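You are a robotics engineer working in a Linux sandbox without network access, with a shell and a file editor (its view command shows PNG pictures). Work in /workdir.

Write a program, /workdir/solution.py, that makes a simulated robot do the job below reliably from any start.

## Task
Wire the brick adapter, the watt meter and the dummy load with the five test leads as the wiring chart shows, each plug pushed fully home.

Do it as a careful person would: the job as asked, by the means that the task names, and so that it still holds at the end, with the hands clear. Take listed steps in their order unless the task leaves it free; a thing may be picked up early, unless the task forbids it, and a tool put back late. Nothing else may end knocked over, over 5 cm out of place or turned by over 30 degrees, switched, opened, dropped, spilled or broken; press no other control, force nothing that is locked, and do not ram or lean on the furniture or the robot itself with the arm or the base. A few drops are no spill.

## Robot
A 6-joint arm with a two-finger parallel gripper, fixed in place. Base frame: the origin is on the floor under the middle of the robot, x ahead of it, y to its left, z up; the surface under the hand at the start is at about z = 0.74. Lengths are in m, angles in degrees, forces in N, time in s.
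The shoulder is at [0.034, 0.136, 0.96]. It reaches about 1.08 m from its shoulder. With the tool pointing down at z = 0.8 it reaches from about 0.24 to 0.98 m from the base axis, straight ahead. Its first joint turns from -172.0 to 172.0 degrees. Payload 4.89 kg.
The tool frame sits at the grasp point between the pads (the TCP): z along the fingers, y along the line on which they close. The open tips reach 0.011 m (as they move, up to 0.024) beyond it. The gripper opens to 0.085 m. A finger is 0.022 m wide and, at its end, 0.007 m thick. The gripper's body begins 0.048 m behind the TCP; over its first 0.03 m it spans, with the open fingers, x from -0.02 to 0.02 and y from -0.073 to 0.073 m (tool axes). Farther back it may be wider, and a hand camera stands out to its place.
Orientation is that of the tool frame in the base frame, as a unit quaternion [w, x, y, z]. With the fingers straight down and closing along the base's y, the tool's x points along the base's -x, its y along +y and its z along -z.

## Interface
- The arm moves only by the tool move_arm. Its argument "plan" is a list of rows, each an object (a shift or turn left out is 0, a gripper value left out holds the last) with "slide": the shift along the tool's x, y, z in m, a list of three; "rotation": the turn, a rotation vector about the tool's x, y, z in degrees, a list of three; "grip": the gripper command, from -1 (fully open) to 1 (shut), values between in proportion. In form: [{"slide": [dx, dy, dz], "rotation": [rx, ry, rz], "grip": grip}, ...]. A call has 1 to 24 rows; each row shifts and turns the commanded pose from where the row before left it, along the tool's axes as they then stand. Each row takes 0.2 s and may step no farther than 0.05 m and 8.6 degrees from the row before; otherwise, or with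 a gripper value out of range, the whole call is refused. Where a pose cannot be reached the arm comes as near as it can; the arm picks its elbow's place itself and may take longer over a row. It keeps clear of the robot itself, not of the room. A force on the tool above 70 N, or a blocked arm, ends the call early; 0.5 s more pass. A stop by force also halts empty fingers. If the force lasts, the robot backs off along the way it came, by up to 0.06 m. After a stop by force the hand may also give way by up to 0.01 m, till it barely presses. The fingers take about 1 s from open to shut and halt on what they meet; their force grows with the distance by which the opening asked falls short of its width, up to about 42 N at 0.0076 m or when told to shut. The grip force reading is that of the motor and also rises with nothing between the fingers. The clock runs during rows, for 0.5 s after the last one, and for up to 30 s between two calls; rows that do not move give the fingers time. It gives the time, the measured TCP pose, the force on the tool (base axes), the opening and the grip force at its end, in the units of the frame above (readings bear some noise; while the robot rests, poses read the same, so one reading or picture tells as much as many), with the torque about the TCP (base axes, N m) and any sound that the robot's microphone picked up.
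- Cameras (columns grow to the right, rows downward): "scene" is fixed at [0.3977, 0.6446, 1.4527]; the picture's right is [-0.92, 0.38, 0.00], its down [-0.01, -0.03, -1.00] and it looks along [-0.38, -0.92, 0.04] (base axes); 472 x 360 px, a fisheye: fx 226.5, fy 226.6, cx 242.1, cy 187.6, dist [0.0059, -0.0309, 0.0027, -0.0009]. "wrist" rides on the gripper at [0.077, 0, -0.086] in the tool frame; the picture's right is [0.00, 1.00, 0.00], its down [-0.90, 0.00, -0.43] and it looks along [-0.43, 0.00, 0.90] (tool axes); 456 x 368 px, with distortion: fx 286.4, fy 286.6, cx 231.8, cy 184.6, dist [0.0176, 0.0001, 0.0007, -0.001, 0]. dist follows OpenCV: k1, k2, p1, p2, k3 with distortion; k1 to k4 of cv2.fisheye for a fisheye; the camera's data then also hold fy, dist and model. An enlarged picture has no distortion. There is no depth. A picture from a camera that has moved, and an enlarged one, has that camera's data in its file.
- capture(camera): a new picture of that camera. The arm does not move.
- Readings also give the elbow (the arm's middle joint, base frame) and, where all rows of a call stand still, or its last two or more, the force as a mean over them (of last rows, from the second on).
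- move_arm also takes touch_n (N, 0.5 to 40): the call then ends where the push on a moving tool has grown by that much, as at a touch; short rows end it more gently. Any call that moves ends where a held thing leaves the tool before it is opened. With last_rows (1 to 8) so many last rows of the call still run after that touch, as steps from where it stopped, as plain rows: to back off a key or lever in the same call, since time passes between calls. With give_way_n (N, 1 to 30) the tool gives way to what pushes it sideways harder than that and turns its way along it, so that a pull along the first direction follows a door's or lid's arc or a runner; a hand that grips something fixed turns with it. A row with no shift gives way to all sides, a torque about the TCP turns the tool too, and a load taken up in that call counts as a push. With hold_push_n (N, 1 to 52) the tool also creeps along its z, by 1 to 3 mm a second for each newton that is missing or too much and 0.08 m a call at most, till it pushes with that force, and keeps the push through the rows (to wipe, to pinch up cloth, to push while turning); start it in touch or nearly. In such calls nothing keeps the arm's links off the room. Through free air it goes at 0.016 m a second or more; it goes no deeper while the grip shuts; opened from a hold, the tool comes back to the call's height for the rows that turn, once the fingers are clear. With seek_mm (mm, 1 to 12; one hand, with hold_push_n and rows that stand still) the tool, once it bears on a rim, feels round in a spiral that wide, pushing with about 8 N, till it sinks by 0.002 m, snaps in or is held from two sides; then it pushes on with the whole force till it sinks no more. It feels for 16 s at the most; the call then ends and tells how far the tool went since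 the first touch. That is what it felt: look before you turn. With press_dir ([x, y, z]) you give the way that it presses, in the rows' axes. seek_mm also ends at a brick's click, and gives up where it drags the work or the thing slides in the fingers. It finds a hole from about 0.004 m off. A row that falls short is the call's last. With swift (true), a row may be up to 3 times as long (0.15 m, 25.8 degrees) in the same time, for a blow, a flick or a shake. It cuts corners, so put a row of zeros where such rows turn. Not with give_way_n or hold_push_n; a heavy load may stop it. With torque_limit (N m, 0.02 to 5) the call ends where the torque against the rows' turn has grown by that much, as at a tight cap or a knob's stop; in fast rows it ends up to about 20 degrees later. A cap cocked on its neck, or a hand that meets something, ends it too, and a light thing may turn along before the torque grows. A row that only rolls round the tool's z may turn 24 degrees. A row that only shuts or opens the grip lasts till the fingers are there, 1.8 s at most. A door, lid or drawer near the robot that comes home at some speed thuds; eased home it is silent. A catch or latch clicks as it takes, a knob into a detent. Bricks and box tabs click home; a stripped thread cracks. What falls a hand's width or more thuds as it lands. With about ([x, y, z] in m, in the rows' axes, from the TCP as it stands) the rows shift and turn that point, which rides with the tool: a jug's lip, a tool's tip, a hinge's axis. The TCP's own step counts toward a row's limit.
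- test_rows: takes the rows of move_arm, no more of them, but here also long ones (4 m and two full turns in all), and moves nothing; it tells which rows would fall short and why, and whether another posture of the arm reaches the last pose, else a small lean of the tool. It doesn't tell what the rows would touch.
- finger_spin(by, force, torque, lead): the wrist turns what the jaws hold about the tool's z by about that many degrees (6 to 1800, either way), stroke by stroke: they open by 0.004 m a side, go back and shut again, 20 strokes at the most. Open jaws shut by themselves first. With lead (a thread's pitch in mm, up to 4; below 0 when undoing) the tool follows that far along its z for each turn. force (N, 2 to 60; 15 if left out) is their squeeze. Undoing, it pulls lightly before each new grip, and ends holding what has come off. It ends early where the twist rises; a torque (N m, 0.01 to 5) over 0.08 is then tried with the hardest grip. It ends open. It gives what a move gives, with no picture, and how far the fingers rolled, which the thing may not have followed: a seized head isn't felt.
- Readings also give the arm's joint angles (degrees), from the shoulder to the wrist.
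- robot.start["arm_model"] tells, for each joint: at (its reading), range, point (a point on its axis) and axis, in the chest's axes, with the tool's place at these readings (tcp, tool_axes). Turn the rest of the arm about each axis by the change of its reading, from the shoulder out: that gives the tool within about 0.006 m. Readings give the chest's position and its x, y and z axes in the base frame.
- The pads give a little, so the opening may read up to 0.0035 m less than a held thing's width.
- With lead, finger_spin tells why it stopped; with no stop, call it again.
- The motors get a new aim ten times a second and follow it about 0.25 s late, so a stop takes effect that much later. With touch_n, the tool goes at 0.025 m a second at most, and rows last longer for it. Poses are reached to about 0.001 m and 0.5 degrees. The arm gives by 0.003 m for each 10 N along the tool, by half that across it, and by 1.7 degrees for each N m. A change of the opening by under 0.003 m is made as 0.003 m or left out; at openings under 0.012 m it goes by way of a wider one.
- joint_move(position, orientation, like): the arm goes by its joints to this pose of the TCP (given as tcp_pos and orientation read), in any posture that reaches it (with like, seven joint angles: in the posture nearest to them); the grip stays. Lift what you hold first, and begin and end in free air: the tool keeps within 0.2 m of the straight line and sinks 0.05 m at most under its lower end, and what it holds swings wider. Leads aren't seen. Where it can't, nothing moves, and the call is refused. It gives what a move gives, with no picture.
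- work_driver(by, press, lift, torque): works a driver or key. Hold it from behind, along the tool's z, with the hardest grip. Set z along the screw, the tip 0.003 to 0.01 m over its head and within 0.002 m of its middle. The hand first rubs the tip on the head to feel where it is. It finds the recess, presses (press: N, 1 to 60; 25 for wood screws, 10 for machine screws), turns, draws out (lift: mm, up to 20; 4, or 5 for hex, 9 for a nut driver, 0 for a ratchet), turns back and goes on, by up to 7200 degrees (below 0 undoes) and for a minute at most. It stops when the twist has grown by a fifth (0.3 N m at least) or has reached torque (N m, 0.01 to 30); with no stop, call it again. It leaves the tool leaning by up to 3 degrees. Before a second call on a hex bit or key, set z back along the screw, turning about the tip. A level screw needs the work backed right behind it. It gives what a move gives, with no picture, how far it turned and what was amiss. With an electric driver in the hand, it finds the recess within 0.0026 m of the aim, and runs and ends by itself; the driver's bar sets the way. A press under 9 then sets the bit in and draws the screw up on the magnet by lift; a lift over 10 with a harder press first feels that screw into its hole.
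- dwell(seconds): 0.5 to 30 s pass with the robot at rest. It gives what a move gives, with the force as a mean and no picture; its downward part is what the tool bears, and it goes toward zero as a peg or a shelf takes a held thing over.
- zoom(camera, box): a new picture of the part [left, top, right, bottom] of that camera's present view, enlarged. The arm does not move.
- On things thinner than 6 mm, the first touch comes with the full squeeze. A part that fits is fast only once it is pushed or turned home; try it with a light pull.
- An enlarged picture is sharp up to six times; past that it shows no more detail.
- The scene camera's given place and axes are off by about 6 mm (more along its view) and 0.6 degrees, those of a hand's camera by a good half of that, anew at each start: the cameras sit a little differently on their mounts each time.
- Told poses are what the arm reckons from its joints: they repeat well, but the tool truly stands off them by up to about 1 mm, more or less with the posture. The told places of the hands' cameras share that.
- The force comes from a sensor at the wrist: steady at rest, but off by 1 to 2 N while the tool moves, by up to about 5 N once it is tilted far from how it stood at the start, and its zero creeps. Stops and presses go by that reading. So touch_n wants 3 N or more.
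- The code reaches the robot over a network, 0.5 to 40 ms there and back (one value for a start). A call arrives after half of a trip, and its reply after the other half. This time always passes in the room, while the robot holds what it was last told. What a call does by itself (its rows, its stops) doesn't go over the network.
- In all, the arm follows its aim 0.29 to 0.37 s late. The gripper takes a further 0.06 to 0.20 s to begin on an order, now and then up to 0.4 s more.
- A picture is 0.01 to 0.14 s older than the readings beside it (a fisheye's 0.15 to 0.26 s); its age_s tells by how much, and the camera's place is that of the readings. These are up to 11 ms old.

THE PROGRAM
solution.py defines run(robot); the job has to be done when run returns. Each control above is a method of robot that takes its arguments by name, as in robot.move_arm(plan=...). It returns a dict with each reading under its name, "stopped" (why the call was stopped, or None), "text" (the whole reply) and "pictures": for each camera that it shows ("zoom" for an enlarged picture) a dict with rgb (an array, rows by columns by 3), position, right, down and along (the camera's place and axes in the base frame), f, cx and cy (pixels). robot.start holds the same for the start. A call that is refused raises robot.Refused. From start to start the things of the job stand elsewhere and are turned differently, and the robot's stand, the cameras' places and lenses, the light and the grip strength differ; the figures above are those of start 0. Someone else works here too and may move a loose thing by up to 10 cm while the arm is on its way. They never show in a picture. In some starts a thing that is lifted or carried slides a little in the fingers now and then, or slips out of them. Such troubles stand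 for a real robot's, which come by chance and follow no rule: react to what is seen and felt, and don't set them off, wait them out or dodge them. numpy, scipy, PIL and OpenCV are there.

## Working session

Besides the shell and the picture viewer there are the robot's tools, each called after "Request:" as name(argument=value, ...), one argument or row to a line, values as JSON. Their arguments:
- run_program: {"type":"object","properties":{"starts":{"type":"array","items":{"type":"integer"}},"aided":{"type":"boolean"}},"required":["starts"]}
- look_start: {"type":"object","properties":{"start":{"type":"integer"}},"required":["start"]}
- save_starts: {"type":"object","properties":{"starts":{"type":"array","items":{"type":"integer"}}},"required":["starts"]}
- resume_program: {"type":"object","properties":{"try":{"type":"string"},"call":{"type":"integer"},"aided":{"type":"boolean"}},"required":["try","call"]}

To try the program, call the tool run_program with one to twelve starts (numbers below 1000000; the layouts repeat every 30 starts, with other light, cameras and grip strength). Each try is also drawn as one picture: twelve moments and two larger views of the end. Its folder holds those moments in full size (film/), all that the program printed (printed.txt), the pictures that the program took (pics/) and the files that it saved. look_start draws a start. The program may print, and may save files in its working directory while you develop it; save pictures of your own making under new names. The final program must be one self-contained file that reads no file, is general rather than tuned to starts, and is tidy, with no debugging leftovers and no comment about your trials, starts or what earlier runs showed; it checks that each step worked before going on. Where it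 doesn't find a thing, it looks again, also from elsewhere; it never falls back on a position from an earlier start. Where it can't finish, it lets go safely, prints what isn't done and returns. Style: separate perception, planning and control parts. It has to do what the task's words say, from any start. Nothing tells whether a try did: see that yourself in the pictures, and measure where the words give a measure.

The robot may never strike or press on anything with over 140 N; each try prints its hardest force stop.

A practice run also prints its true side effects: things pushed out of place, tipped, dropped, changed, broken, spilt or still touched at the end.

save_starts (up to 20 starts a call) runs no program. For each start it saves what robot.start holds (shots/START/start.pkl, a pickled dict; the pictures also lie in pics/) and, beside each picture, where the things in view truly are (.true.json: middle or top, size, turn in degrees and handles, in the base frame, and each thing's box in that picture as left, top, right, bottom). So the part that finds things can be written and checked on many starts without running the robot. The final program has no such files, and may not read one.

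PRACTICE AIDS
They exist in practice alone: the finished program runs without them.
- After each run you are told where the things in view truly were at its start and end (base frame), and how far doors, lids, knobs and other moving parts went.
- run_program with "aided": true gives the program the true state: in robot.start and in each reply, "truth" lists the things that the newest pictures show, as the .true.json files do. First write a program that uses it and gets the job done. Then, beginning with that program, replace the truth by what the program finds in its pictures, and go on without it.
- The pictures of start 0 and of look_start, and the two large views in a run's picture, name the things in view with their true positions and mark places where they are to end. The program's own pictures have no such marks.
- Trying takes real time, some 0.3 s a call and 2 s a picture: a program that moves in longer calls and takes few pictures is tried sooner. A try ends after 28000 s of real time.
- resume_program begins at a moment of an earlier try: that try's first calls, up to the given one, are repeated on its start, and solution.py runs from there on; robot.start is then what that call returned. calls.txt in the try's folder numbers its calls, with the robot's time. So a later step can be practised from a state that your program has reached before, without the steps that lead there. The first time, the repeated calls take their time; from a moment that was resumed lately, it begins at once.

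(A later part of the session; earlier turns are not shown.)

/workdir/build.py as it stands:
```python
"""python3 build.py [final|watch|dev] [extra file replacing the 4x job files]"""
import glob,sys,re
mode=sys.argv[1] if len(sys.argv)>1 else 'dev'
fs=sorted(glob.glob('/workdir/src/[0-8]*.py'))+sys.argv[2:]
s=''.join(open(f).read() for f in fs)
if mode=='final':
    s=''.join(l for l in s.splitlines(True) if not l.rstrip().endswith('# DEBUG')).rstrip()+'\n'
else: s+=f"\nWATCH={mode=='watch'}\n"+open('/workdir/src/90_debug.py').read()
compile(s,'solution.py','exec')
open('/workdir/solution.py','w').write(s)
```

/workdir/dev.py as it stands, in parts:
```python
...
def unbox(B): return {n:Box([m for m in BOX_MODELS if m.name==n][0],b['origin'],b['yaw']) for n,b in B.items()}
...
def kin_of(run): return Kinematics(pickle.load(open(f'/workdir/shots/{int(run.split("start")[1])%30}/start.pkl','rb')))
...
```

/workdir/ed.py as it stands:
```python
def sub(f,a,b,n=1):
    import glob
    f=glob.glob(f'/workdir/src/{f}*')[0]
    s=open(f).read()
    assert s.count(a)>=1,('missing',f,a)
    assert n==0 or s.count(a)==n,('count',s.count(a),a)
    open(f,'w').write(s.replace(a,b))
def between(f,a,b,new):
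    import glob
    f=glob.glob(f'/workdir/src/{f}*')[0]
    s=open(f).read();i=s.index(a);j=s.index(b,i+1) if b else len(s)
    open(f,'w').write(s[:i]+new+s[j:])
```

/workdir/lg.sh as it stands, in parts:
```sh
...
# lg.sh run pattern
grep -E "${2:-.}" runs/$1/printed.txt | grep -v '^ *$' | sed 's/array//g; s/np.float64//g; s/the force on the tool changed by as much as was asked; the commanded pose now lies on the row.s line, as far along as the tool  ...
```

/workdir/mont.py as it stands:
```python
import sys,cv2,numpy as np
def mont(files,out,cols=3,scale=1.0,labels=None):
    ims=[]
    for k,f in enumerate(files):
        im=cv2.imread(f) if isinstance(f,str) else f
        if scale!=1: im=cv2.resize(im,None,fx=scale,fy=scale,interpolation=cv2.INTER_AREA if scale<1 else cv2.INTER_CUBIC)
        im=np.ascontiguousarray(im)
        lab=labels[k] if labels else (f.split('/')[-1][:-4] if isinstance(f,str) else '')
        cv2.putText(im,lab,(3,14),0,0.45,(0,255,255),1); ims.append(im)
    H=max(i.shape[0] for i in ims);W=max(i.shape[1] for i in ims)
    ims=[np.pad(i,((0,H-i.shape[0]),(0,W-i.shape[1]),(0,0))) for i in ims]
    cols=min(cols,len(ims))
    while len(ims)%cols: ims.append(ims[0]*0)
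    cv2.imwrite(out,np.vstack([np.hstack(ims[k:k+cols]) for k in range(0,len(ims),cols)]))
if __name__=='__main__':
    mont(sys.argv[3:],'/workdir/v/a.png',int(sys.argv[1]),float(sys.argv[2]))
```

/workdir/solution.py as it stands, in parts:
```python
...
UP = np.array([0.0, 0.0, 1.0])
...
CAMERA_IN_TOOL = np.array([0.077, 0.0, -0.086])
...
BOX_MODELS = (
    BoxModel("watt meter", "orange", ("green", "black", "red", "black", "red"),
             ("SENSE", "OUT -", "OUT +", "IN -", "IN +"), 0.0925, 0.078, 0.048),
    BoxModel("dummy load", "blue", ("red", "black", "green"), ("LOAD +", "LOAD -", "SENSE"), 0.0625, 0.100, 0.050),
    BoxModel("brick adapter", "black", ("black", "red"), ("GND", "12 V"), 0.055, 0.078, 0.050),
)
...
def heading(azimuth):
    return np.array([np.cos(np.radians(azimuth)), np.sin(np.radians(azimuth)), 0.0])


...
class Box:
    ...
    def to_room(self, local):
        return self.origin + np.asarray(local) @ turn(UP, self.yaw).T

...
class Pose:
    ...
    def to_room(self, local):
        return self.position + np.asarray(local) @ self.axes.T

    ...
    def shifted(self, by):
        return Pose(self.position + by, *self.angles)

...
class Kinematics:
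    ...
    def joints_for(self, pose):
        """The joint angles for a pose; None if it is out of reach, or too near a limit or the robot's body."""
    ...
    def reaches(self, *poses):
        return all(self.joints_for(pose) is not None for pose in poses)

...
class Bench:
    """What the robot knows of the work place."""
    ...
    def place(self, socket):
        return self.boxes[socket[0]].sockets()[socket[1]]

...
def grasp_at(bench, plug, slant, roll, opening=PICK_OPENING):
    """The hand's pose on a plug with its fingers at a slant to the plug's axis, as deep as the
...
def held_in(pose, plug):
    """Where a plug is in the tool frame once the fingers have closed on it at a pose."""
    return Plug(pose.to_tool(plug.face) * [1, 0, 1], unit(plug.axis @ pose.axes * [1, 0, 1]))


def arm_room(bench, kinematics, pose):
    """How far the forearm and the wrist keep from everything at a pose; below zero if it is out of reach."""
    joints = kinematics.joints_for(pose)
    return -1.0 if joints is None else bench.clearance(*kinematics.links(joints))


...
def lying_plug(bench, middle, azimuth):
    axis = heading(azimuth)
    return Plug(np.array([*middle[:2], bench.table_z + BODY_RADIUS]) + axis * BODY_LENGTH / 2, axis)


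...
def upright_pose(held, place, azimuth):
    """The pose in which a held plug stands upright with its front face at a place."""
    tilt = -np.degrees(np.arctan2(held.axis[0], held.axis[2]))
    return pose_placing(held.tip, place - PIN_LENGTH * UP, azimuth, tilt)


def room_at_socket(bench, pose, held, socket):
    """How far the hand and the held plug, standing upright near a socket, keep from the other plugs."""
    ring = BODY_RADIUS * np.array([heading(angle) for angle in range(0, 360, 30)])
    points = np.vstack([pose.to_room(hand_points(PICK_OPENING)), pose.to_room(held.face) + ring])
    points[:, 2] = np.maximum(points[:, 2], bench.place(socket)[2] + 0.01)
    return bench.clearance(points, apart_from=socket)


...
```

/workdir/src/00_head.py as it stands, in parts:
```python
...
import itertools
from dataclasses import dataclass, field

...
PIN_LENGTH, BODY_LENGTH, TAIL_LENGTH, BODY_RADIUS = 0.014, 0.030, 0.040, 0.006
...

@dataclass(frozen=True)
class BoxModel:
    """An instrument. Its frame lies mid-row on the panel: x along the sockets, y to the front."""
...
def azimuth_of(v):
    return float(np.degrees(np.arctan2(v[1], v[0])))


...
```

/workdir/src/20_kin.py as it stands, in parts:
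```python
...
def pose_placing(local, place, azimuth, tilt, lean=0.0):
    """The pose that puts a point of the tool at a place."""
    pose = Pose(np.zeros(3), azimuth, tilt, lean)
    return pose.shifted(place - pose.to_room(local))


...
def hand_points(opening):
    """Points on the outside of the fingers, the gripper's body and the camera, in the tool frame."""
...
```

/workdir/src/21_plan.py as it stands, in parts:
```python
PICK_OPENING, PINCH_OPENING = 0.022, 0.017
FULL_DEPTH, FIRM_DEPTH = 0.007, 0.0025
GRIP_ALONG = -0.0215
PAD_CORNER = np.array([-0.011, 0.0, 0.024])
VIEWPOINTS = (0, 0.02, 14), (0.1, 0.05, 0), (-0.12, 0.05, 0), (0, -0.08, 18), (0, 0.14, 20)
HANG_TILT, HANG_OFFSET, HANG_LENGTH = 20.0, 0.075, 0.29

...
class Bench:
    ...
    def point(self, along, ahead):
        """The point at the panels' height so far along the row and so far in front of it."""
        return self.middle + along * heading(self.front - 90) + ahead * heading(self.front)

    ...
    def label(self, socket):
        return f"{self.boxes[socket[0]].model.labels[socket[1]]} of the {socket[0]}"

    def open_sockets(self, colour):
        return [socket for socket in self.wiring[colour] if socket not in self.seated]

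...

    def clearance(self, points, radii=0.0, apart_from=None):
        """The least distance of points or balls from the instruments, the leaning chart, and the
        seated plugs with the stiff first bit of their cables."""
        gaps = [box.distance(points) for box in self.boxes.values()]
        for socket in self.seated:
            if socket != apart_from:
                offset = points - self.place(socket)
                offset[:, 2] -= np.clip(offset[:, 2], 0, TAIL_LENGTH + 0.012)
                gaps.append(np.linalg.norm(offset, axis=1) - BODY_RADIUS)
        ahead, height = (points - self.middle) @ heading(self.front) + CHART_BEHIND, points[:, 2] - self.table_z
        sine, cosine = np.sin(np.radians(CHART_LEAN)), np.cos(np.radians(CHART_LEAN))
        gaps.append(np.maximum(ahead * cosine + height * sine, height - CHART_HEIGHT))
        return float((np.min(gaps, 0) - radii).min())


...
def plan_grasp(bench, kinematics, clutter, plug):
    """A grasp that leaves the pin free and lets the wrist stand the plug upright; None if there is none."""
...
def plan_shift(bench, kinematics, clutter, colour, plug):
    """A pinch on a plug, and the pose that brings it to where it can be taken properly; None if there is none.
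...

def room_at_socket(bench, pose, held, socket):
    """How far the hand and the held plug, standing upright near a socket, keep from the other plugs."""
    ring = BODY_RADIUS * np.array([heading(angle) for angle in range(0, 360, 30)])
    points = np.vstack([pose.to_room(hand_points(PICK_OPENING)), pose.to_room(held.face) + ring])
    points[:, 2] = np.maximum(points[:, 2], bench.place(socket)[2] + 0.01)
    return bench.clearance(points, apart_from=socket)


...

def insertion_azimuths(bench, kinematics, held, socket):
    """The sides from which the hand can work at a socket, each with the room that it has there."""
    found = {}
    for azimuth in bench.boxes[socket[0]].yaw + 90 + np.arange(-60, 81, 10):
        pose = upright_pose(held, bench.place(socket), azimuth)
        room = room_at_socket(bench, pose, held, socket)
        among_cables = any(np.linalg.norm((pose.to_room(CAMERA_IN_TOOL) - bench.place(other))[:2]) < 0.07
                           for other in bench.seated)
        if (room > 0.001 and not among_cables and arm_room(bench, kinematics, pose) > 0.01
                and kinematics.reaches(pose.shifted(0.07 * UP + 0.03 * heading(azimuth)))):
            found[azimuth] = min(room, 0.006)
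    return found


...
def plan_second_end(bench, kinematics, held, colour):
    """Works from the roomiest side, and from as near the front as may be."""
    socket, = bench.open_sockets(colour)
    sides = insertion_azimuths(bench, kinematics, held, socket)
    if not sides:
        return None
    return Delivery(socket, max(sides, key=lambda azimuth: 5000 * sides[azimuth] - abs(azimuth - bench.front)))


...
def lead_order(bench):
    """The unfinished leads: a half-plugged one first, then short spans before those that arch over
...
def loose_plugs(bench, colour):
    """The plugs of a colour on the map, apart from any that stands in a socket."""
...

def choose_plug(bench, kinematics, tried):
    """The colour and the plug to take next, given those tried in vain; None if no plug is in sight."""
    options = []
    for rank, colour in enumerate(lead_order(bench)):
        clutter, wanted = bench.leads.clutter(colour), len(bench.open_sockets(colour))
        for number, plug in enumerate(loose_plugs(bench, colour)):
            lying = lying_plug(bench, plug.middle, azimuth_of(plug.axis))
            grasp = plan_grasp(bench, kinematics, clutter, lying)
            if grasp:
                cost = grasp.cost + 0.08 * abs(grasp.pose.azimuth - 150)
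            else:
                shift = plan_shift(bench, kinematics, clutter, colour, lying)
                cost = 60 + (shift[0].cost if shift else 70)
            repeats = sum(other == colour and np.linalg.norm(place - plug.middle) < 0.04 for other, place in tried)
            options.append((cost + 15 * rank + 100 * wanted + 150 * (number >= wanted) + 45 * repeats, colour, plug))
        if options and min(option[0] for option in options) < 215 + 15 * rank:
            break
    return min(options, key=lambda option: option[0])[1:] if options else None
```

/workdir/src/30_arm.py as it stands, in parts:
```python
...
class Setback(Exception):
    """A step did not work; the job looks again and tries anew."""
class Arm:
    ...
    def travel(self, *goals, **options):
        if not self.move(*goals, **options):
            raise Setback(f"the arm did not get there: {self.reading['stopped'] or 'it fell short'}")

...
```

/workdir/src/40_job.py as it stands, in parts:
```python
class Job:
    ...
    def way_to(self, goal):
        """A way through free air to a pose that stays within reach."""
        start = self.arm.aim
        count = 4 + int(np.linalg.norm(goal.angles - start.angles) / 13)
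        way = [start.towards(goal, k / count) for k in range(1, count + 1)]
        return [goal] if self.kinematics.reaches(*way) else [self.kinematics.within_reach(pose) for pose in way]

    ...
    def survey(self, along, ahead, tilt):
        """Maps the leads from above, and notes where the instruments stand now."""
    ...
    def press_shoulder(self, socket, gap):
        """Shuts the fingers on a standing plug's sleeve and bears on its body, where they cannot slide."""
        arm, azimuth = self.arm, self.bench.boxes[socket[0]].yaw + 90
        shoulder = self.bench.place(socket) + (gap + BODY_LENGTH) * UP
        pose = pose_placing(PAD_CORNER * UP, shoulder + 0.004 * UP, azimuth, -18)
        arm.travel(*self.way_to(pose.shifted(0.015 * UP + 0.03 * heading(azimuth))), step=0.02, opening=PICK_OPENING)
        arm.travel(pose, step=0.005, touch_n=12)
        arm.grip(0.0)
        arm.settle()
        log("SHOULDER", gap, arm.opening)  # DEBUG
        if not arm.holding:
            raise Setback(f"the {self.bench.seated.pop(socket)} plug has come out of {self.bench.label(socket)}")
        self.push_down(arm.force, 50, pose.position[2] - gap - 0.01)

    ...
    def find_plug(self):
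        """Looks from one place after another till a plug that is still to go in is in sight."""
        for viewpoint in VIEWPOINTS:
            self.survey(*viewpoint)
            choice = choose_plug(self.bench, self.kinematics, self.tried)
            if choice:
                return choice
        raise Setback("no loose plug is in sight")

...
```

View /workdir/runs/019_start128/film.png

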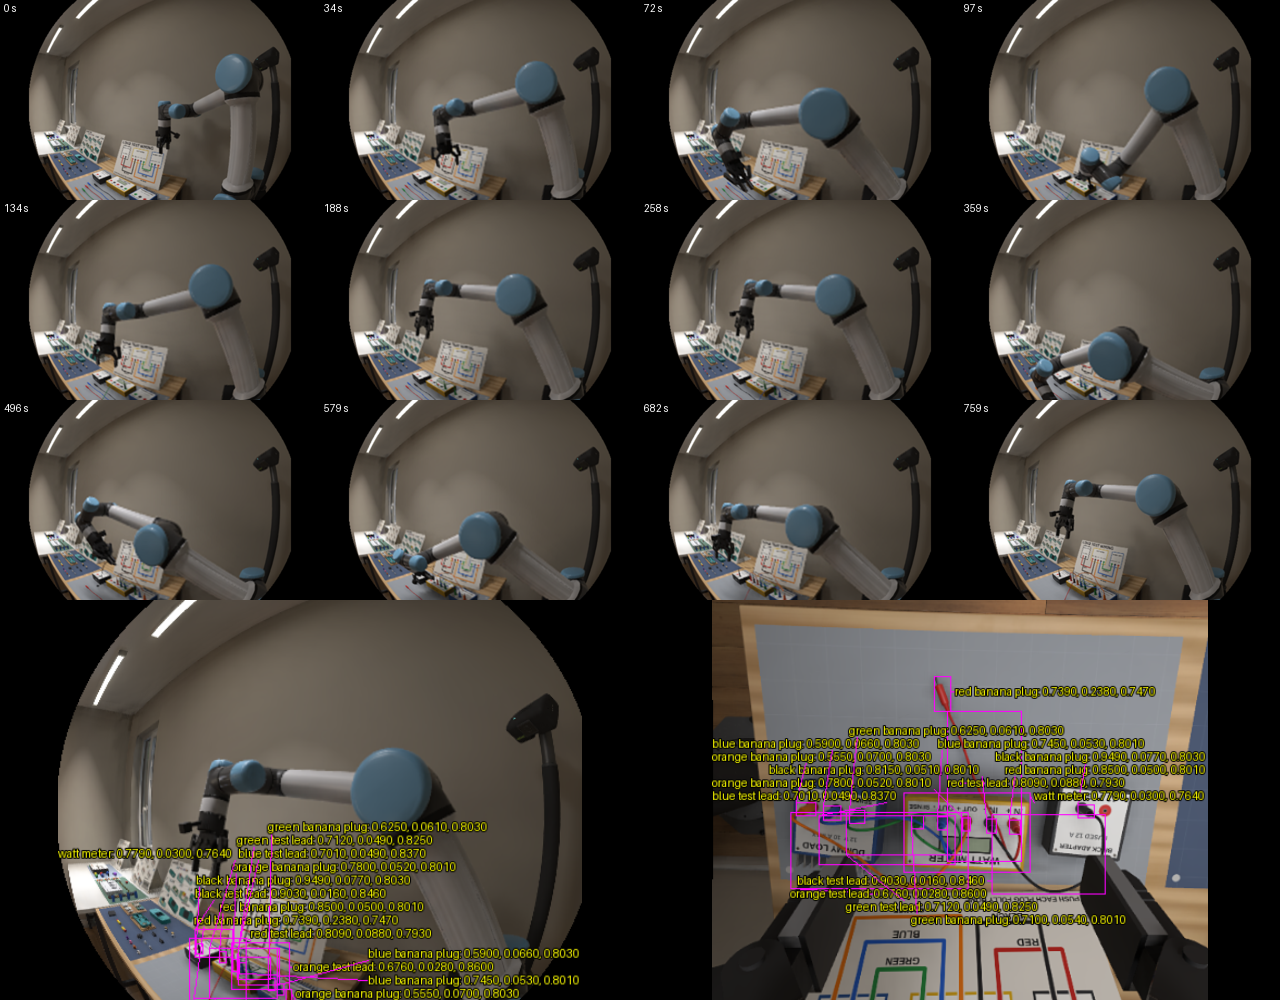

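```bash
cd /workdir && cp solution.py /workdir/v/final_019.py && cat > t9.py <<'E'
from dev import *
kin=kin_of('019_start128')
M={m.name:m for m in BOX_MODELS}
def bench_for(ad,yaw):
    B={'watt meter':Box(M['watt meter'],np.array([.78,.052,.788]),-1),'dummy load':Box(M['dummy load'],np.array([.59,.066,.79]),-7),'brick adapter':Box(M['brick adapter'],np.array([*ad,.79]),yaw)}
    return Bench(B,.74)
for ad,yaw in (((.9665,.078),3),((.977,.128),-2),((.985,.13),8)):
  b=bench_for(ad,yaw)
  b.seated={('watt meter',k):'x' for k in range(5)}; b.seated[('brick adapter',0)]='black'
  s=('brick adapter',1)
  for slant in (30,40,52):
    p=lying_plug(b,np.array([.7,.25,0]),120); pose,_=grasp_at(b,p,slant,0); held=held_in(pose,p)
    print(ad,slant)
    for az in b.boxes[s[0]].yaw+90+np.arange(-20,101,10):
        pose=upright_pose(held,b.place(s),az)
        cab=min(np.linalg.norm((pose.to_room(CAMERA_IN_TOOL)-b.place(o))[:2]) for o in b.seated)
        j=kin.joints_for(pose)
        print('  ',az,'room %.4f cab %.3f arm %.3f'%(room_at_socket(b,pose,held,s),cab,arm_room(b,kin,pose)),kin.reaches(pose.shifted(.07*UP+.03*heading(az))),kin.reaches(pose.shifted(.06*UP)),None if j is None else j.round())
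E
python3 t9.py
```

```text
(0.9665, 0.078) 30
   73 room 0.0093 cab 0.141 arm -1.000 False False None
   83 room 0.0070 cab 0.136 arm -1.000 False False None
   93 room 0.0054 cab 0.130 arm -1.000 False False None
   103 room 0.0027 cab 0.124 arm -1.000 False False None
   113 room -0.0015 cab 0.118 arm 0.081 True True [  5.  71.   0.  31. 112. 118.  69.]
   123 room -0.0015 cab 0.112 arm 0.078 True True [  4.  67.   0.  41. 123. 116.  57.]
   133 room -0.0050 cab 0.106 arm 0.074 True True [  3.  64.   0.  48. 132. 113.  46.]
   143 room -0.0029 cab 0.101 arm 0.071 True True [  2.  62.   0.  54. 139. 108.  35.]
   153 room 0.0007 cab 0.088 arm 0.069 True True [  0.  60.   0.  58. 145. 103.  24.]
   163 room -0.0045 cab 0.066 arm 0.067 True True [ -1.  59.   0.  61. 149.  98.  14.]
   173 room -0.0011 cab 0.044 arm 0.066 True True [ -3.  58.   0.  63. 151.  92.   4.]
   183 room 0.0031 cab 0.023 arm 0.058 True True [ -5.  57.   0.  64. 151.  86.  -7.]
   193 room -0.0011 cab 0.012 arm 0.040 True True [ -6.  57.   0.  64. 150.  80. -17.]
(0.9665, 0.078) 40
   73 room 0.0097 cab 0.148 arm -1.000 False False None
   83 room 0.0079 cab 0.142 arm -1.000 False False None
   93 room 0.0061 cab 0.137 arm -1.000 False False None
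   103 room 0.0040 cab 0.131 arm -1.000 False False None
   113 room 0.0010 cab 0.124 arm 0.082 True True [  7.  72.   0.  34. 119. 128.  69.]
   123 room -0.0050 cab 0.118 arm 0.070 True True [  6.  68.   0.  45. 133. 125.  57.]
   133 room -0.0053 cab 0.113 arm 0.056 True True [  5.  64.   0.  53. 145. 120.  44.]
   143 room -0.0034 cab 0.108 arm 0.047 True True [  4.  62.   0.  59. 154. 115.  33.]
   153 room 0.0005 cab 0.090 arm 0.044 True True [  2.  60.   0.  64. 161. 108.  23.]
   163 room -0.0038 cab 0.067 arm 0.049 True True [ -0.  59.   0.  67. 165. 101.  13.]
   173 room -0.0011 cab 0.044 arm 0.050 True True [ -3.  58.   0.  70. 168.  93.   3.]
   183 room 0.0016 cab 0.021 arm 0.037 True True [ -5.  57.   0.  71. 168.  85.  -6.]
   193 room -0.0011 cab 0.006 arm 0.015 True True [ -7.  57.   0.  71. 167.  77. -16.]
(0.9665, 0.078) 52
   73 room 0.0100 cab 0.150 arm -1.000 False False None
   83 room 0.0086 cab 0.145 arm -1.000 False False None
   93 room 0.0065 cab 0.139 arm -1.000 False False None
   103 room 0.0048 cab 0.133 arm -1.000 False False None
   113 room 0.0019 cab 0.127 arm 0.059 True True [  9.  75.   0.  35. 127. 140.  68.]
   123 room -0.0017 cab 0.121 arm 0.036 True True [  8.  71.   0.  46. 145. 136.  53.]
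   133 room -0.0058 cab 0.115 arm 0.012 True True [  7.  68.   0.  55. 160. 130.  40.]
   143 room -0.0035 cab 0.110 arm -0.006 True True [  5.  66.   0.  62. 171. 122.  29.]
   153 room 0.0008 cab 0.090 arm -0.014 True True [  3.  64.   0.  67. 179. 113.  20.]
   163 room -0.0048 cab 0.068 arm -0.004 True True [  0.  62.   0.  71. 184. 104.  11.]
   173 room -0.0009 cab 0.045 arm -0.006 True True [ -2.  61.   0.  74. 187.  94.   3.]
   183 room -0.0008 cab 0.021 arm -0.014 True True [ -5.  60.   0.  75. 188.  83.  -5.]
   193 room -0.0009 cab 0.004 arm -0.018 True True [ -8.  60.   0.  75. 186.  73. -13.]
(0.977, 0.128) 30
   68 room 0.0093 cab 0.141 arm -1.000 False False None
   78 room 0.0070 cab 0.136 arm -1.000 False False None
   88 room 0.0054 cab 0.130 arm -1.000 False False None
   98 room 0.0027 cab 0.124 arm -1.000 False False None
   108 room -0.0015 cab 0.118 arm -1.000 False False None
   118 room -0.0015 cab 0.112 arm 0.078 True True [  7.  74.   0.  24. 110. 118.  67.]
   128 room -0.0050 cab 0.106 arm 0.074 True True [  7.  69.   0.  36. 122. 115.  55.]
   138 room -0.0029 cab 0.101 arm 0.071 True True [  6.  66.   0.  44. 131. 112.  44.]
   148 room 0.0007 cab 0.096 arm 0.069 True True [  5.  64.   0.  50. 138. 107.  33.]
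   158 room -0.0045 cab 0.093 arm 0.067 True True [  3.  62.   0.  54. 143. 102.  22.]
   168 room -0.0011 cab 0.091 arm 0.066 True True [  2.  61.   0.  57. 147.  97.  12.]
   178 room 0.0050 cab 0.083 arm 0.066 True True [ -0.  60.   0.  59. 149.  91.   2.]
   188 room -0.0011 cab 0.063 arm 0.066 True True [ -2.  59.   0.  60. 149.  85.  -9.]
(0.977, 0.128) 40
   68 room 0.0097 cab 0.148 arm -1.000 False False None
   78 room 0.0079 cab 0.142 arm -1.000 False False None
   88 room 0.0061 cab 0.137 arm -1.000 False False None
   98 room 0.0040 cab 0.131 arm -1.000 False False None
   108 room 0.0010 cab 0.124 arm -1.000 False False None
   118 room -0.0050 cab 0.118 arm 0.078 True True [ 10.  75.   0.  29. 118. 128.  67.]
   128 room -0.0053 cab 0.113 arm 0.074 True True [  9.  70.   0.  41. 133. 124.  54.]
   138 room -0.0034 cab 0.108 arm 0.065 True True [  8.  66.   0.  49. 144. 119.  42.]
   148 room 0.0005 cab 0.103 arm 0.050 True True [  6.  64.   0.  56. 153. 113.  31.]
   158 room -0.0038 cab 0.100 arm 0.042 True True [  4.  62.   0.  60. 160. 107.  21.]
   168 room -0.0011 cab 0.098 arm 0.039 True True [  2.  61.   0.  64. 164.  99.  11.]
   178 room 0.0050 cab 0.082 arm 0.046 True True [ -0.  60.   0.  66. 166.  91.   2.]
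   188 room -0.0011 cab 0.060 arm 0.051 True True [ -2.  59.   0.  67. 166.  83.  -8.]
(0.977, 0.128) 52
   68 room 0.0100 cab 0.150 arm -1.000 False False None
   78 room 0.0086 cab 0.145 arm -1.000 False False None
   88 room 0.0065 cab 0.139 arm -1.000 False False None
   98 room 0.0048 cab 0.133 arm -1.000 False False None
   108 room 0.0019 cab 0.127 arm -1.000 False False None
   118 room -0.0017 cab 0.121 arm 0.080 True True [ 12.  77.   0.  30. 127. 139.  65.]
   128 room -0.0058 cab 0.115 arm 0.057 True True [ 11.  73.   0.  43. 146. 135.  50.]
   138 room -0.0035 cab 0.110 arm 0.033 True True [ 10.  70.   0.  52. 160. 128.  38.]
   148 room 0.0008 cab 0.106 arm 0.010 True True [  8.  67.   0.  59. 170. 120.  27.]
   158 room -0.0048 cab 0.102 arm -0.012 True True [  6.  65.   0.  64. 178. 111.  18.]
   168 room -0.0009 cab 0.100 arm -0.016 True True [  3.  64.   0.  68. 183. 102.   9.]
   178 room 0.0051 cab 0.082 arm -0.005 True True [  0.  63.   0.  71. 185.  92.   1.]
   188 room -0.0009 cab 0.059 arm -0.004 True True [ -3.  62.   0.  72. 185.  81.  -7.]
(0.985, 0.13) 30
   78 room 0.0093 cab 0.141 arm -1.000 False False None
   88 room 0.0070 cab 0.136 arm -1.000 False False None
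   98 room 0.0054 cab 0.130 arm -1.000 False False None
   108 room 0.0027 cab 0.124 arm -1.000 False False None
   118 room -0.0015 cab 0.118 arm 0.081 False False [  8.  78.   0.  17. 106. 118.  67.]
   128 room -0.0015 cab 0.112 arm 0.078 True True [  7.  71.   0.  31. 119. 115.  55.]
   138 room -0.0050 cab 0.106 arm 0.074 True True [  6.  68.   0.  40. 129. 112.  44.]
   148 room -0.0029 cab 0.101 arm 0.071 True True [  5.  65.   0.  46. 136. 107.  33.]
   158 room 0.0007 cab 0.096 arm 0.069 True True [  3.  63.   0.  51. 142. 102.  22.]
   168 room -0.0045 cab 0.093 arm 0.067 True True [  2.  62.   0.  54. 146.  97.  12.]
   178 room -0.0011 cab 0.090 arm 0.066 True True [  0.  61.   0.  56. 147.  91.   2.]
   188 room 0.0050 cab 0.070 arm 0.066 True True [ -1.  60.   0.  57. 147.  85.  -8.]
   198 room -0.0011 cab 0.054 arm 0.059 True True [ -3.  61.   0.  57. 146.  80. -18.]
(0.985, 0.13) 40
   78 room 0.0097 cab 0.148 arm -1.000 False False None
   88 room 0.0079 cab 0.142 arm -1.000 False False None
   98 room 0.0061 cab 0.137 arm -1.000 False False None
   108 room 0.0040 cab 0.131 arm -1.000 False False None
   118 room 0.0010 cab 0.124 arm 0.082 True True [ 10.  77.   0.  23. 115. 128.  67.]
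   128 room -0.0050 cab 0.118 arm 0.078 True True [  9.  72.   0.  37. 131. 124.  54.]
   138 room -0.0053 cab 0.113 arm 0.067 True True [  8.  68.   0.  46. 142. 119.  42.]
   148 room -0.0034 cab 0.108 arm 0.051 True True [  6.  65.   0.  53. 151. 114.  31.]
   158 room 0.0005 cab 0.103 arm 0.041 True True [  5.  63.   0.  58. 158. 107.  21.]
   168 room -0.0038 cab 0.100 arm 0.039 True True [  3.  62.   0.  62. 162.  99.  11.]
   178 room -0.0011 cab 0.089 arm 0.044 True True [  0.  61.   0.  64. 165.  91.   2.]
   188 room 0.0050 cab 0.067 arm 0.051 True True [ -2.  60.   0.  65. 165.  84.  -8.]
   198 room -0.0011 cab 0.049 arm 0.035 True True [ -4.  60.   0.  65. 163.  76. -17.]
(0.985, 0.13) 52
   78 room 0.0100 cab 0.150 arm -1.000 False False None
   88 room 0.0086 cab 0.145 arm -1.000 False False None
   98 room 0.0065 cab 0.139 arm -1.000 False False None
   108 room 0.0048 cab 0.133 arm -1.000 False False None
   118 room 0.0019 cab 0.127 arm 0.085 True True [ 12.  80.   0.  25. 124. 139.  65.]
   128 room -0.0017 cab 0.121 arm 0.061 True True [ 11.  74.   0.  39. 144. 135.  51.]
   138 room -0.0058 cab 0.115 arm 0.037 True True [ 10.  71.   0.  49. 158. 128.  38.]
   148 room -0.0035 cab 0.110 arm 0.012 True True [  8.  68.   0.  56. 169. 120.  27.]
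   158 room 0.0008 cab 0.106 arm -0.010 True True [  6.  66.   0.  62. 176. 112.  18.]
   168 room -0.0048 cab 0.102 arm -0.018 True True [  3.  65.   0.  66. 181. 102.  10.]
   178 room -0.0009 cab 0.088 arm -0.004 True True [  0.  63.   0.  69. 184.  92.   2.]
   188 room 0.0051 cab 0.066 arm -0.003 True True [ -2.  63.   0.  70. 184.  82.  -6.]
   198 room -0.0009 cab 0.047 arm -0.010 True True [ -5.  63.   0.  69. 182.  72. -15.]
```

```bash
cd /workdir && python3 - <<'E'
from ed import *
sub('21','''    def clearance(self, points, radii=0.0, apart_from=None):''','''    def clearance(self, points, radii=0.0, apart_from=None, plug_height=PLUG_WITH_CABLE):''')
sub('21','np.clip(offset[:, 2], 0, TAIL_LENGTH + 0.012)','np.clip(offset[:, 2], 0, plug_height)')
sub('21','''GRIP_ALONG = -0.0215
''','''GRIP_ALONG = -0.0215
PLUG_ALONE, PLUG_WITH_CABLE = TAIL_LENGTH - 0.003, TAIL_LENGTH + 0.012
''')
sub('21','def room_at_socket(bench, pose, held, socket):','def room_at_socket(bench, pose, held, socket, plug_height=PLUG_WITH_CABLE):')
sub('21','return bench.clearance(points, apart_from=socket)','return bench.clearance(points, apart_from=socket, plug_height=plug_height)')
E
cat > t9.py <<'E'
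from dev import *
kin=kin_of('019_start128')
M={m.name:m for m in BOX_MODELS}
def bench_for(ad,yaw):
    B={'watt meter':Box(M['watt meter'],np.array([.78,.052,.788]),-1),'dummy load':Box(M['dummy load'],np.array([.59,.066,.79]),-7),'brick adapter':Box(M['brick adapter'],np.array([*ad,.79]),yaw)}
    return Bench(B,.74)
if __name__=='__main__':
 for ad,yaw in (((.9665,.078),3),((.977,.128),-2)):
  b=bench_for(ad,yaw)
  b.seated={('watt meter',k):'x' for k in range(5)}; b.seated[('brick adapter',0)]='black'
  s=('brick adapter',1)
  for slant in (30,40):
    p=lying_plug(b,np.array([.7,.25,0]),120); pose,_=grasp_at(b,p,slant,0); held=held_in(pose,p)
    print(ad,slant,[(int(az),round(1000*room_at_socket(b,upright_pose(held,b.place(s),az),held,s,PLUG_ALONE),1)) for az in yaw+90+np.arange(0,91,10)])
  for tilt in (-18,-26,-34):
    out=[]
    for az in yaw+90+np.arange(0,91,10):
        pose=pose_placing(PAD_CORNER*UP,b.place(s)+(0.003+BODY_LENGTH+.004)*UP,az,tilt)
        out.append((int(az),kin.reaches(pose),round(1000*b.clearance(pose.shifted(-.006*UP).to_room(hand_points(PICK_OPENING)),apart_from=s,plug_height=PLUG_ALONE),1)))
    print('press',tilt,out)
E
python3 t9.py; grep -h -B1 SHOULDER runs/0*/printed.txt | cut -c1-110 | tail -30
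```

```text
(0.9665, 0.078) 30 [(93, 5.5), (103, 4.5), (113, 2.7), (123, -0.3), (133, -3.5), (143, -2.9), (153, 0.7), (163, -1.6), (173, 1.6), (183, 6.7)]
(0.9665, 0.078) 40 [(93, 6.1), (103, 4.2), (113, 2.8), (123, -0.7), (133, -3.8), (143, -3.4), (153, 0.5), (163, -3.8), (173, -1.1), (183, 5.0)]
press -18 [(93, False, 7.7), (103, False, 7.0), (113, True, 4.4), (123, True, 2.3), (133, True, 3.4), (143, True, 6.8), (153, True, 11.1), (163, True, 12.7), (173, True, 14.7), (183, True, 17.3)]
press -26 [(93, False, 8.0), (103, False, 6.5), (113, True, 4.4), (123, True, 1.7), (133, True, 1.4), (143, True, 4.6), (153, True, 9.1), (163, True, 10.0), (173, True, 12.1), (183, True, 15.0)]
press -34 [(93, False, 8.3), (103, False, 6.2), (113, True, 4.7), (123, True, 0.8), (133, True, -0.5), (143, True, 2.1), (153, True, 6.9), (163, True, 7.1), (173, True, 9.1), (183, True, 12.3)]
(0.977, 0.128) 30 [(88, 5.5), (98, 4.5), (108, 2.7), (118, -0.3), (128, -3.5), (138, -2.9), (148, 0.7), (158, -1.6), (168, 1.6), (178, 6.7)]
(0.977, 0.128) 40 [(88, 6.1), (98, 4.2), (108, 2.8), (118, -0.7), (128, -3.8), (138, -3.4), (148, 0.5), (158, -3.8), (168, -1.1), (178, 5.0)]
press -18 [(88, False, 7.7), (98, False, 7.0), (108, False, 4.4), (118, False, 2.3), (128, True, 3.4), (138, True, 6.8), (148, True, 11.1), (158, True, 12.7), (168, True, 14.7), (178, True, 17.3)]
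press -26 [(88, False, 8.0), (98, False, 6.5), (108, False, 4.4), (118, True, 1.7), (128, True, 1.4), (138, True, 4.6), (148, True, 9.1), (158, True, 10.0), (168, True, 12.1), (178, True, 15.0)]
press -34 [(88, False, 8.3), (98, False, 6.2), (108, False, 4.7), (118, True, 0.8), (128, True, -0.5), (138, True, 2.1), (148, True, 6.9), (158, True, 7.1), (168, True, 9.1), (178, True, 12.3)]
[617 684s] GAP green ('watt meter', 0) 0.0033 True ('err', array([-0.0004,  0.0006,  0.0024]), 74.0, 2)
[621 691s] SHOULDER 0.0033 0.0064
--
[654 710s] GAP black ('watt meter', 3) 0.0001 True ('err', array([-0.0015, -0.001 ,  0.0006]), 110.0, 0)
[658 716s] SHOULDER 0.002 0.0061
--
[691 744s] GAP black ('watt meter', 3) 0.0028 True ('err', array([-0.0007, -0.001 ,  0.0009]), 14.0, 0)
[695 750s] SHOULDER 0.0028 0.0057
--
[53 710s] GAP green ('watt meter', 0) 0.0052 True ('err', array([-0.0004,  0.0016,  0.0004]), 73.0, 0)
[57 718s] SHOULDER 0.0052 0.0032
--
[43 697s] GAP green ('watt meter', 0) 0.0043 False ('err', array([-0.0004,  0.0016,  0.0004]), 74.0, 0)
[47 705s] SHOULDER 0.0043 0.0055
```

```bash
cd /workdir && python3 - <<'E'
from ed import *
between('21','def insertion_azimuths(','@dataclass\nclass Delivery','''def insertion_azimuths(bench, kinematics, held, socket, plug_height=PLUG_WITH_CABLE):
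    """The sides from which the hand can work at a socket, each with the room that it has there."""
    found = {}
    for azimuth in bench.boxes[socket[0]].yaw + 90 + np.arange(-60, 81, 10):
        pose = upright_pose(held, bench.place(socket), azimuth)
        room = room_at_socket(bench, pose, held, socket, plug_height)
        among_cables = any(np.linalg.norm((pose.to_room(CAMERA_IN_TOOL) - bench.place(other))[:2]) < 0.07
                           for other in bench.seated)
        if (room > 0.001 and not among_cables and arm_room(bench, kinematics, pose) > 0.01
                and kinematics.reaches(pose.shifted(0.07 * UP + 0.03 * heading(azimuth)))):
            found[azimuth] = min(room, 0.006)
    return found


def working_sides(bench, kinematics, held, socket):
    """The free sides of a socket; failing those, the ones where the hand bends a neighbour's cable aside."""
    return (insertion_azimuths(bench, kinematics, held, socket)
            or insertion_azimuths(bench, kinematics, held, socket, PLUG_ALONE))


def shuts_out(bench, kinematics, colour):
    """Whether a lead, once plugged in, would keep the hand from a socket that is still open."""
    plug = lying_plug(bench, bench.point(0, 0.2), bench.front)
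    held = held_in(grasp_at(bench, plug, 40, 0)[0], plug)
    later = replace(bench, seated=bench.seated | dict.fromkeys(bench.wiring[colour], colour))
    return any(not insertion_azimuths(later, kinematics, held, socket)
               and insertion_azimuths(bench, kinematics, held, socket)
               for other in later.wiring for socket in later.open_sockets(other))


def plan_press(bench, kinematics, socket, gap):
    """The pose with the fingers about the sleeve of a plug that stands so high in a socket, and the
    pose before it; None if there is none."""
    sleeve = bench.place(socket) + (gap + BODY_LENGTH + 0.004) * UP
    for azimuth in bench.boxes[socket[0]].yaw + 90 + np.array([0, 10, -10, 20, 50, 60, 70]):
        pose = pose_placing(PAD_CORNER * UP, sleeve, azimuth, -18)
        before = pose.shifted(0.015 * UP + 0.03 * heading(azimuth))
        if kinematics.reaches(pose, before):
            return pose, before
    return None


''')
sub('21','sides = insertion_azimuths(bench, kinematics, held, socket)','sides = working_sides(bench, kinematics, held, socket)',2)
sub('00','import dataclass, field','import dataclass, field, replace')
between('21','def choose_plug(',None,'''def choose_plug(bench, kinematics, tried, dearest):
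    """The colour and the plug to take next, given those tried in vain; None if no plug is in sight
    whose cost is below the dearest."""
    options = []
    for rank, colour in enumerate(lead_order(bench)):
        clutter, wanted = bench.leads.clutter(colour), len(bench.open_sockets(colour))
        lead_cost = 15 * rank + (SHUT_OUT_COST if shuts_out(bench, kinematics, colour) else 100 * wanted)
        for number, plug in enumerate(loose_plugs(bench, colour)):
            lying = lying_plug(bench, plug.middle, azimuth_of(plug.axis))
            grasp = plan_grasp(bench, kinematics, clutter, lying)
            if grasp:
                cost = grasp.cost + 0.08 * abs(grasp.pose.azimuth - 150)
            else:
                shift = plan_shift(bench, kinematics, clutter, colour, lying)
                cost = 60 + (shift[0].cost if shift else 70)
            repeats = sum(other == colour and np.linalg.norm(place - plug.middle) < 0.04 for other, place in tried)
            cost += lead_cost + 150 * (number >= wanted) + 45 * repeats
            if cost < dearest:
                options.append((cost, colour, plug))
        if options and min(option[0] for option in options) < 215 + 15 * rank:
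            break
    return min(options, key=lambda option: option[0])[1:] if options else None


''')
sub('21','HANG_TILT, HANG_OFFSET','SHUT_OUT_COST = 600\nHANG_TILT, HANG_OFFSET')
sub('40','''        for viewpoint in VIEWPOINTS:
            self.survey(*viewpoint)
            choice = choose_plug(self.bench, self.kinematics, self.tried)''','''        for dearest, viewpoint in itertools.product((SHUT_OUT_COST, np.inf), VIEWPOINTS):
            self.survey(*viewpoint)
            choice = choose_plug(self.bench, self.kinematics, self.tried, dearest)''')
between('40','        arm, azimuth = self.arm, self.bench.boxes[socket[0]].yaw + 90','        arm.travel(pose, step=0.005, touch_n=12)','''        arm, plan = self.arm, plan_press(self.bench, self.kinematics, socket, gap)
        if plan is None:
            raise Setback(f"the plug in {self.bench.label(socket)} is out of reach")
        pose, before = plan
        arm.travel(*self.way_to(before), step=0.02, opening=PICK_OPENING)
''')
E
cat > t10.py <<'E'
from t9 import *
W={'red':(('watt meter',4),('brick adapter',1)),'black':(('watt meter',3),('brick adapter',0)),'orange':(('dummy load',0),('watt meter',2)),'blue':(('dummy load',1),('watt meter',1)),'green':(('dummy load',2),('watt meter',0))}
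for r in sorted(glob.glob('runs/01[478]_start*')):
    r=os.path.basename(r); n,d=K(r,'survey')[0]
    b=Bench(unbox(d['B']),d['z'],W); kin=kin_of(r); t=time.time()
    res=[c for c in W if shuts_out(b,kin,c)]
    # all others seated
    p=lying_plug(b,np.array([.7,.25,0]),120); held=held_in(grasp_at(b,p,40,0)[0],p)
    alls=[s for c in W for s in W[c]]; bad=[]
    for s in alls:
        b.seated={o:'x' for o in alls if o!=s}
        if not insertion_azimuths(b,kin,held,s): bad.append((s,list(working_sides(b,kin,held,s))))
        assert plan_press(b,kin,s,.003) and plan_press(b,kin,s,.012)
    print(r,res,bad,round(time.time()-t,1))
E
python3 t10.py; grep -h -E "left the tool.*\[" runs/0*/printed.txt | sed 's/stopped in//; s/the held thing left the tool; the commanded pose is now the measured one//' | cut -c1-120; grep -h -E "SETBACK" runs/01[2-8]*/printed.txt | sed 's/^\[[^]]*\] //; s/red\|black\|blue\|green\|orange/C/' | cut -c1-70| sort | uniq -c | sort -rn
```

```text
014_start0 [] [] 1.4
014_start1 [] [] 1.3
014_start12 ['black'] [(('brick adapter', 1), [])] 1.4
014_start3 ['black'] [(('brick adapter', 1), [])] 1.5
014_start4 ['black'] [(('brick adapter', 1), [np.float64(107.71505572548968)])] 1.5
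014_start5 [] [] 1.5
014_start6 ['black'] [(('brick adapter', 1), [np.float64(105.83310137831718)])] 1.5
014_start7 ['black'] [(('brick adapter', 1), [])] 1.5
014_start8 ['black'] [(('brick adapter', 1), [np.float64(105.69248041067054)])] 1.4
014_start9 ['black'] [(('brick adapter', 1), [np.float64(102.3430532556022)])] 1.4
017_start14 ['black'] [(('brick adapter', 1), [np.float64(107.74326462149266)])] 1.4
017_start16 [] [] 1.3
017_start17 [] [] 1.3
017_start18 [] [] 1.4
017_start19 ['black'] [(('brick adapter', 1), [np.float64(107.91189370299264)])] 1.4
017_start22 ['black'] [(('brick adapter', 1), [np.float64(113.54860215229624)])] 1.3
017_start23 ['black'] [(('brick adapter', 1), [])] 1.4
017_start25 ['black'] [(('brick adapter', 1), [])] 1.4
017_start26 ['black'] [(('brick adapter', 1), [])] 1.4
017_start27 ['black'] [(('brick adapter', 1), [np.float64(100.96521368148531)])] 1.4
017_start28 [] [] 1.3
017_start29 ['black'] [(('brick adapter', 1), [])] 1.5
018_start29 ['black'] [(('brick adapter', 1), [])] 1.5
018_start32 ['black'] [(('brick adapter', 1), [np.float64(118.46569480208545)])] 1.4
018_start40 ['black'] [(('brick adapter', 1), [np.float64(113.42404084726789)])] 1.4
018_start50 [] [] 1.3
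018_start51 ['black'] [(('brick adapter', 1), [np.float64(107.0942687430613)])] 1.3
018_start53 ['black'] [(('brick adapter', 1), [])] 1.4
018_start54 [] [] 1.4
018_start59 ['black'] [(('brick adapter', 1), [])] 1.5
[539 563s]    stop:  row 3:  [0.6194, 0.1897, 0.7937] [0.0, -0.5, -1.0]
[568 595s]    stop:  row 3:  [0.6195, 0.1887, 0.7932] [0.0, -0.6, -0.8]
[240 246s]    stop:  row 5:  [0.6054, 0.2097, 0.8297] [1.9, 0.8, 0.6]
[443 458s]    stop:  row 5:  [0.5708, 0.279, 0.8642] [1.9, 0.6, 0.3]
[254 273s]    stop:  row 7:  [0.7359, 0.2279, 0.8674] [0.8, 0.0, -2.7]
[187 197s]    stop:  row 6:  [0.6225, 0.2821, 0.8867] [-0.1, -0.6, 0.6]
[59 57s]    stop:  row 12:  [0.6204, 0.1463, 1.0114] [1.5, -0.1, 3.2]
[88 102s]    stop:  row 9:  [0.9246, 0.2177, 0.9364] [-1.5, 0.2, -3.1]
[627 703s]    stop:  row 6:  [0.5291, 0.142, 0.8827] [1.4, -0.3, 2.6]
[654 691s]    stop:  row 3:  [0.594, 0.1935, 0.7944] [0.1, 0.2, -1.5]
[698 739s]    stop:  row 3:  [0.5941, 0.192, 0.7979] [0.1, 0.7, -2.0]
[742 786s]    stop:  row 3:  [0.5941, 0.1897, 0.7977] [0.0, 0.7, -1.8]
[633 706s]    stop:  row 6:  [0.6351, 0.2633, 0.807] [0.3, -1.1, 0.1]
      7 SETBACK the arm did not get there: it fell short
      5 SETBACK the arm did not get there: stopped in row 3: the held thing le
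      4 SETBACK the hand cannot get at the C plug
      4 SETBACK the fingers met something beside the C plug
      3 SETBACK the arm did not get there: stopped in row 6: the held thing le
      2 SETBACK the arm did not get there: stopped in row 5: the held thing le
      1 SETBACK the plug has slipped out of the fingers
      1 SETBACK the arm did not get there: stopped in row 9: the held thing le
      1 SETBACK the arm did not get there: stopped in row 7: the held thing le
      1 SETBACK the arm did not get there: stopped in row 2: the force on the 
      1 SETBACK the arm did not get there: stopped in row 12: the held thing l
      1 SETBACK the C plug is not where it was seen
      1 SETBACK the C plug has turned in the fingers
      1 SETBACK the C plug has been moved
```

```bash
cd /workdir && python3 build.py final && awk 'length>120{print FILENAME": "FNR": "length}' solution.py; python3 -c "import solution"
```

```text
(no output)
```

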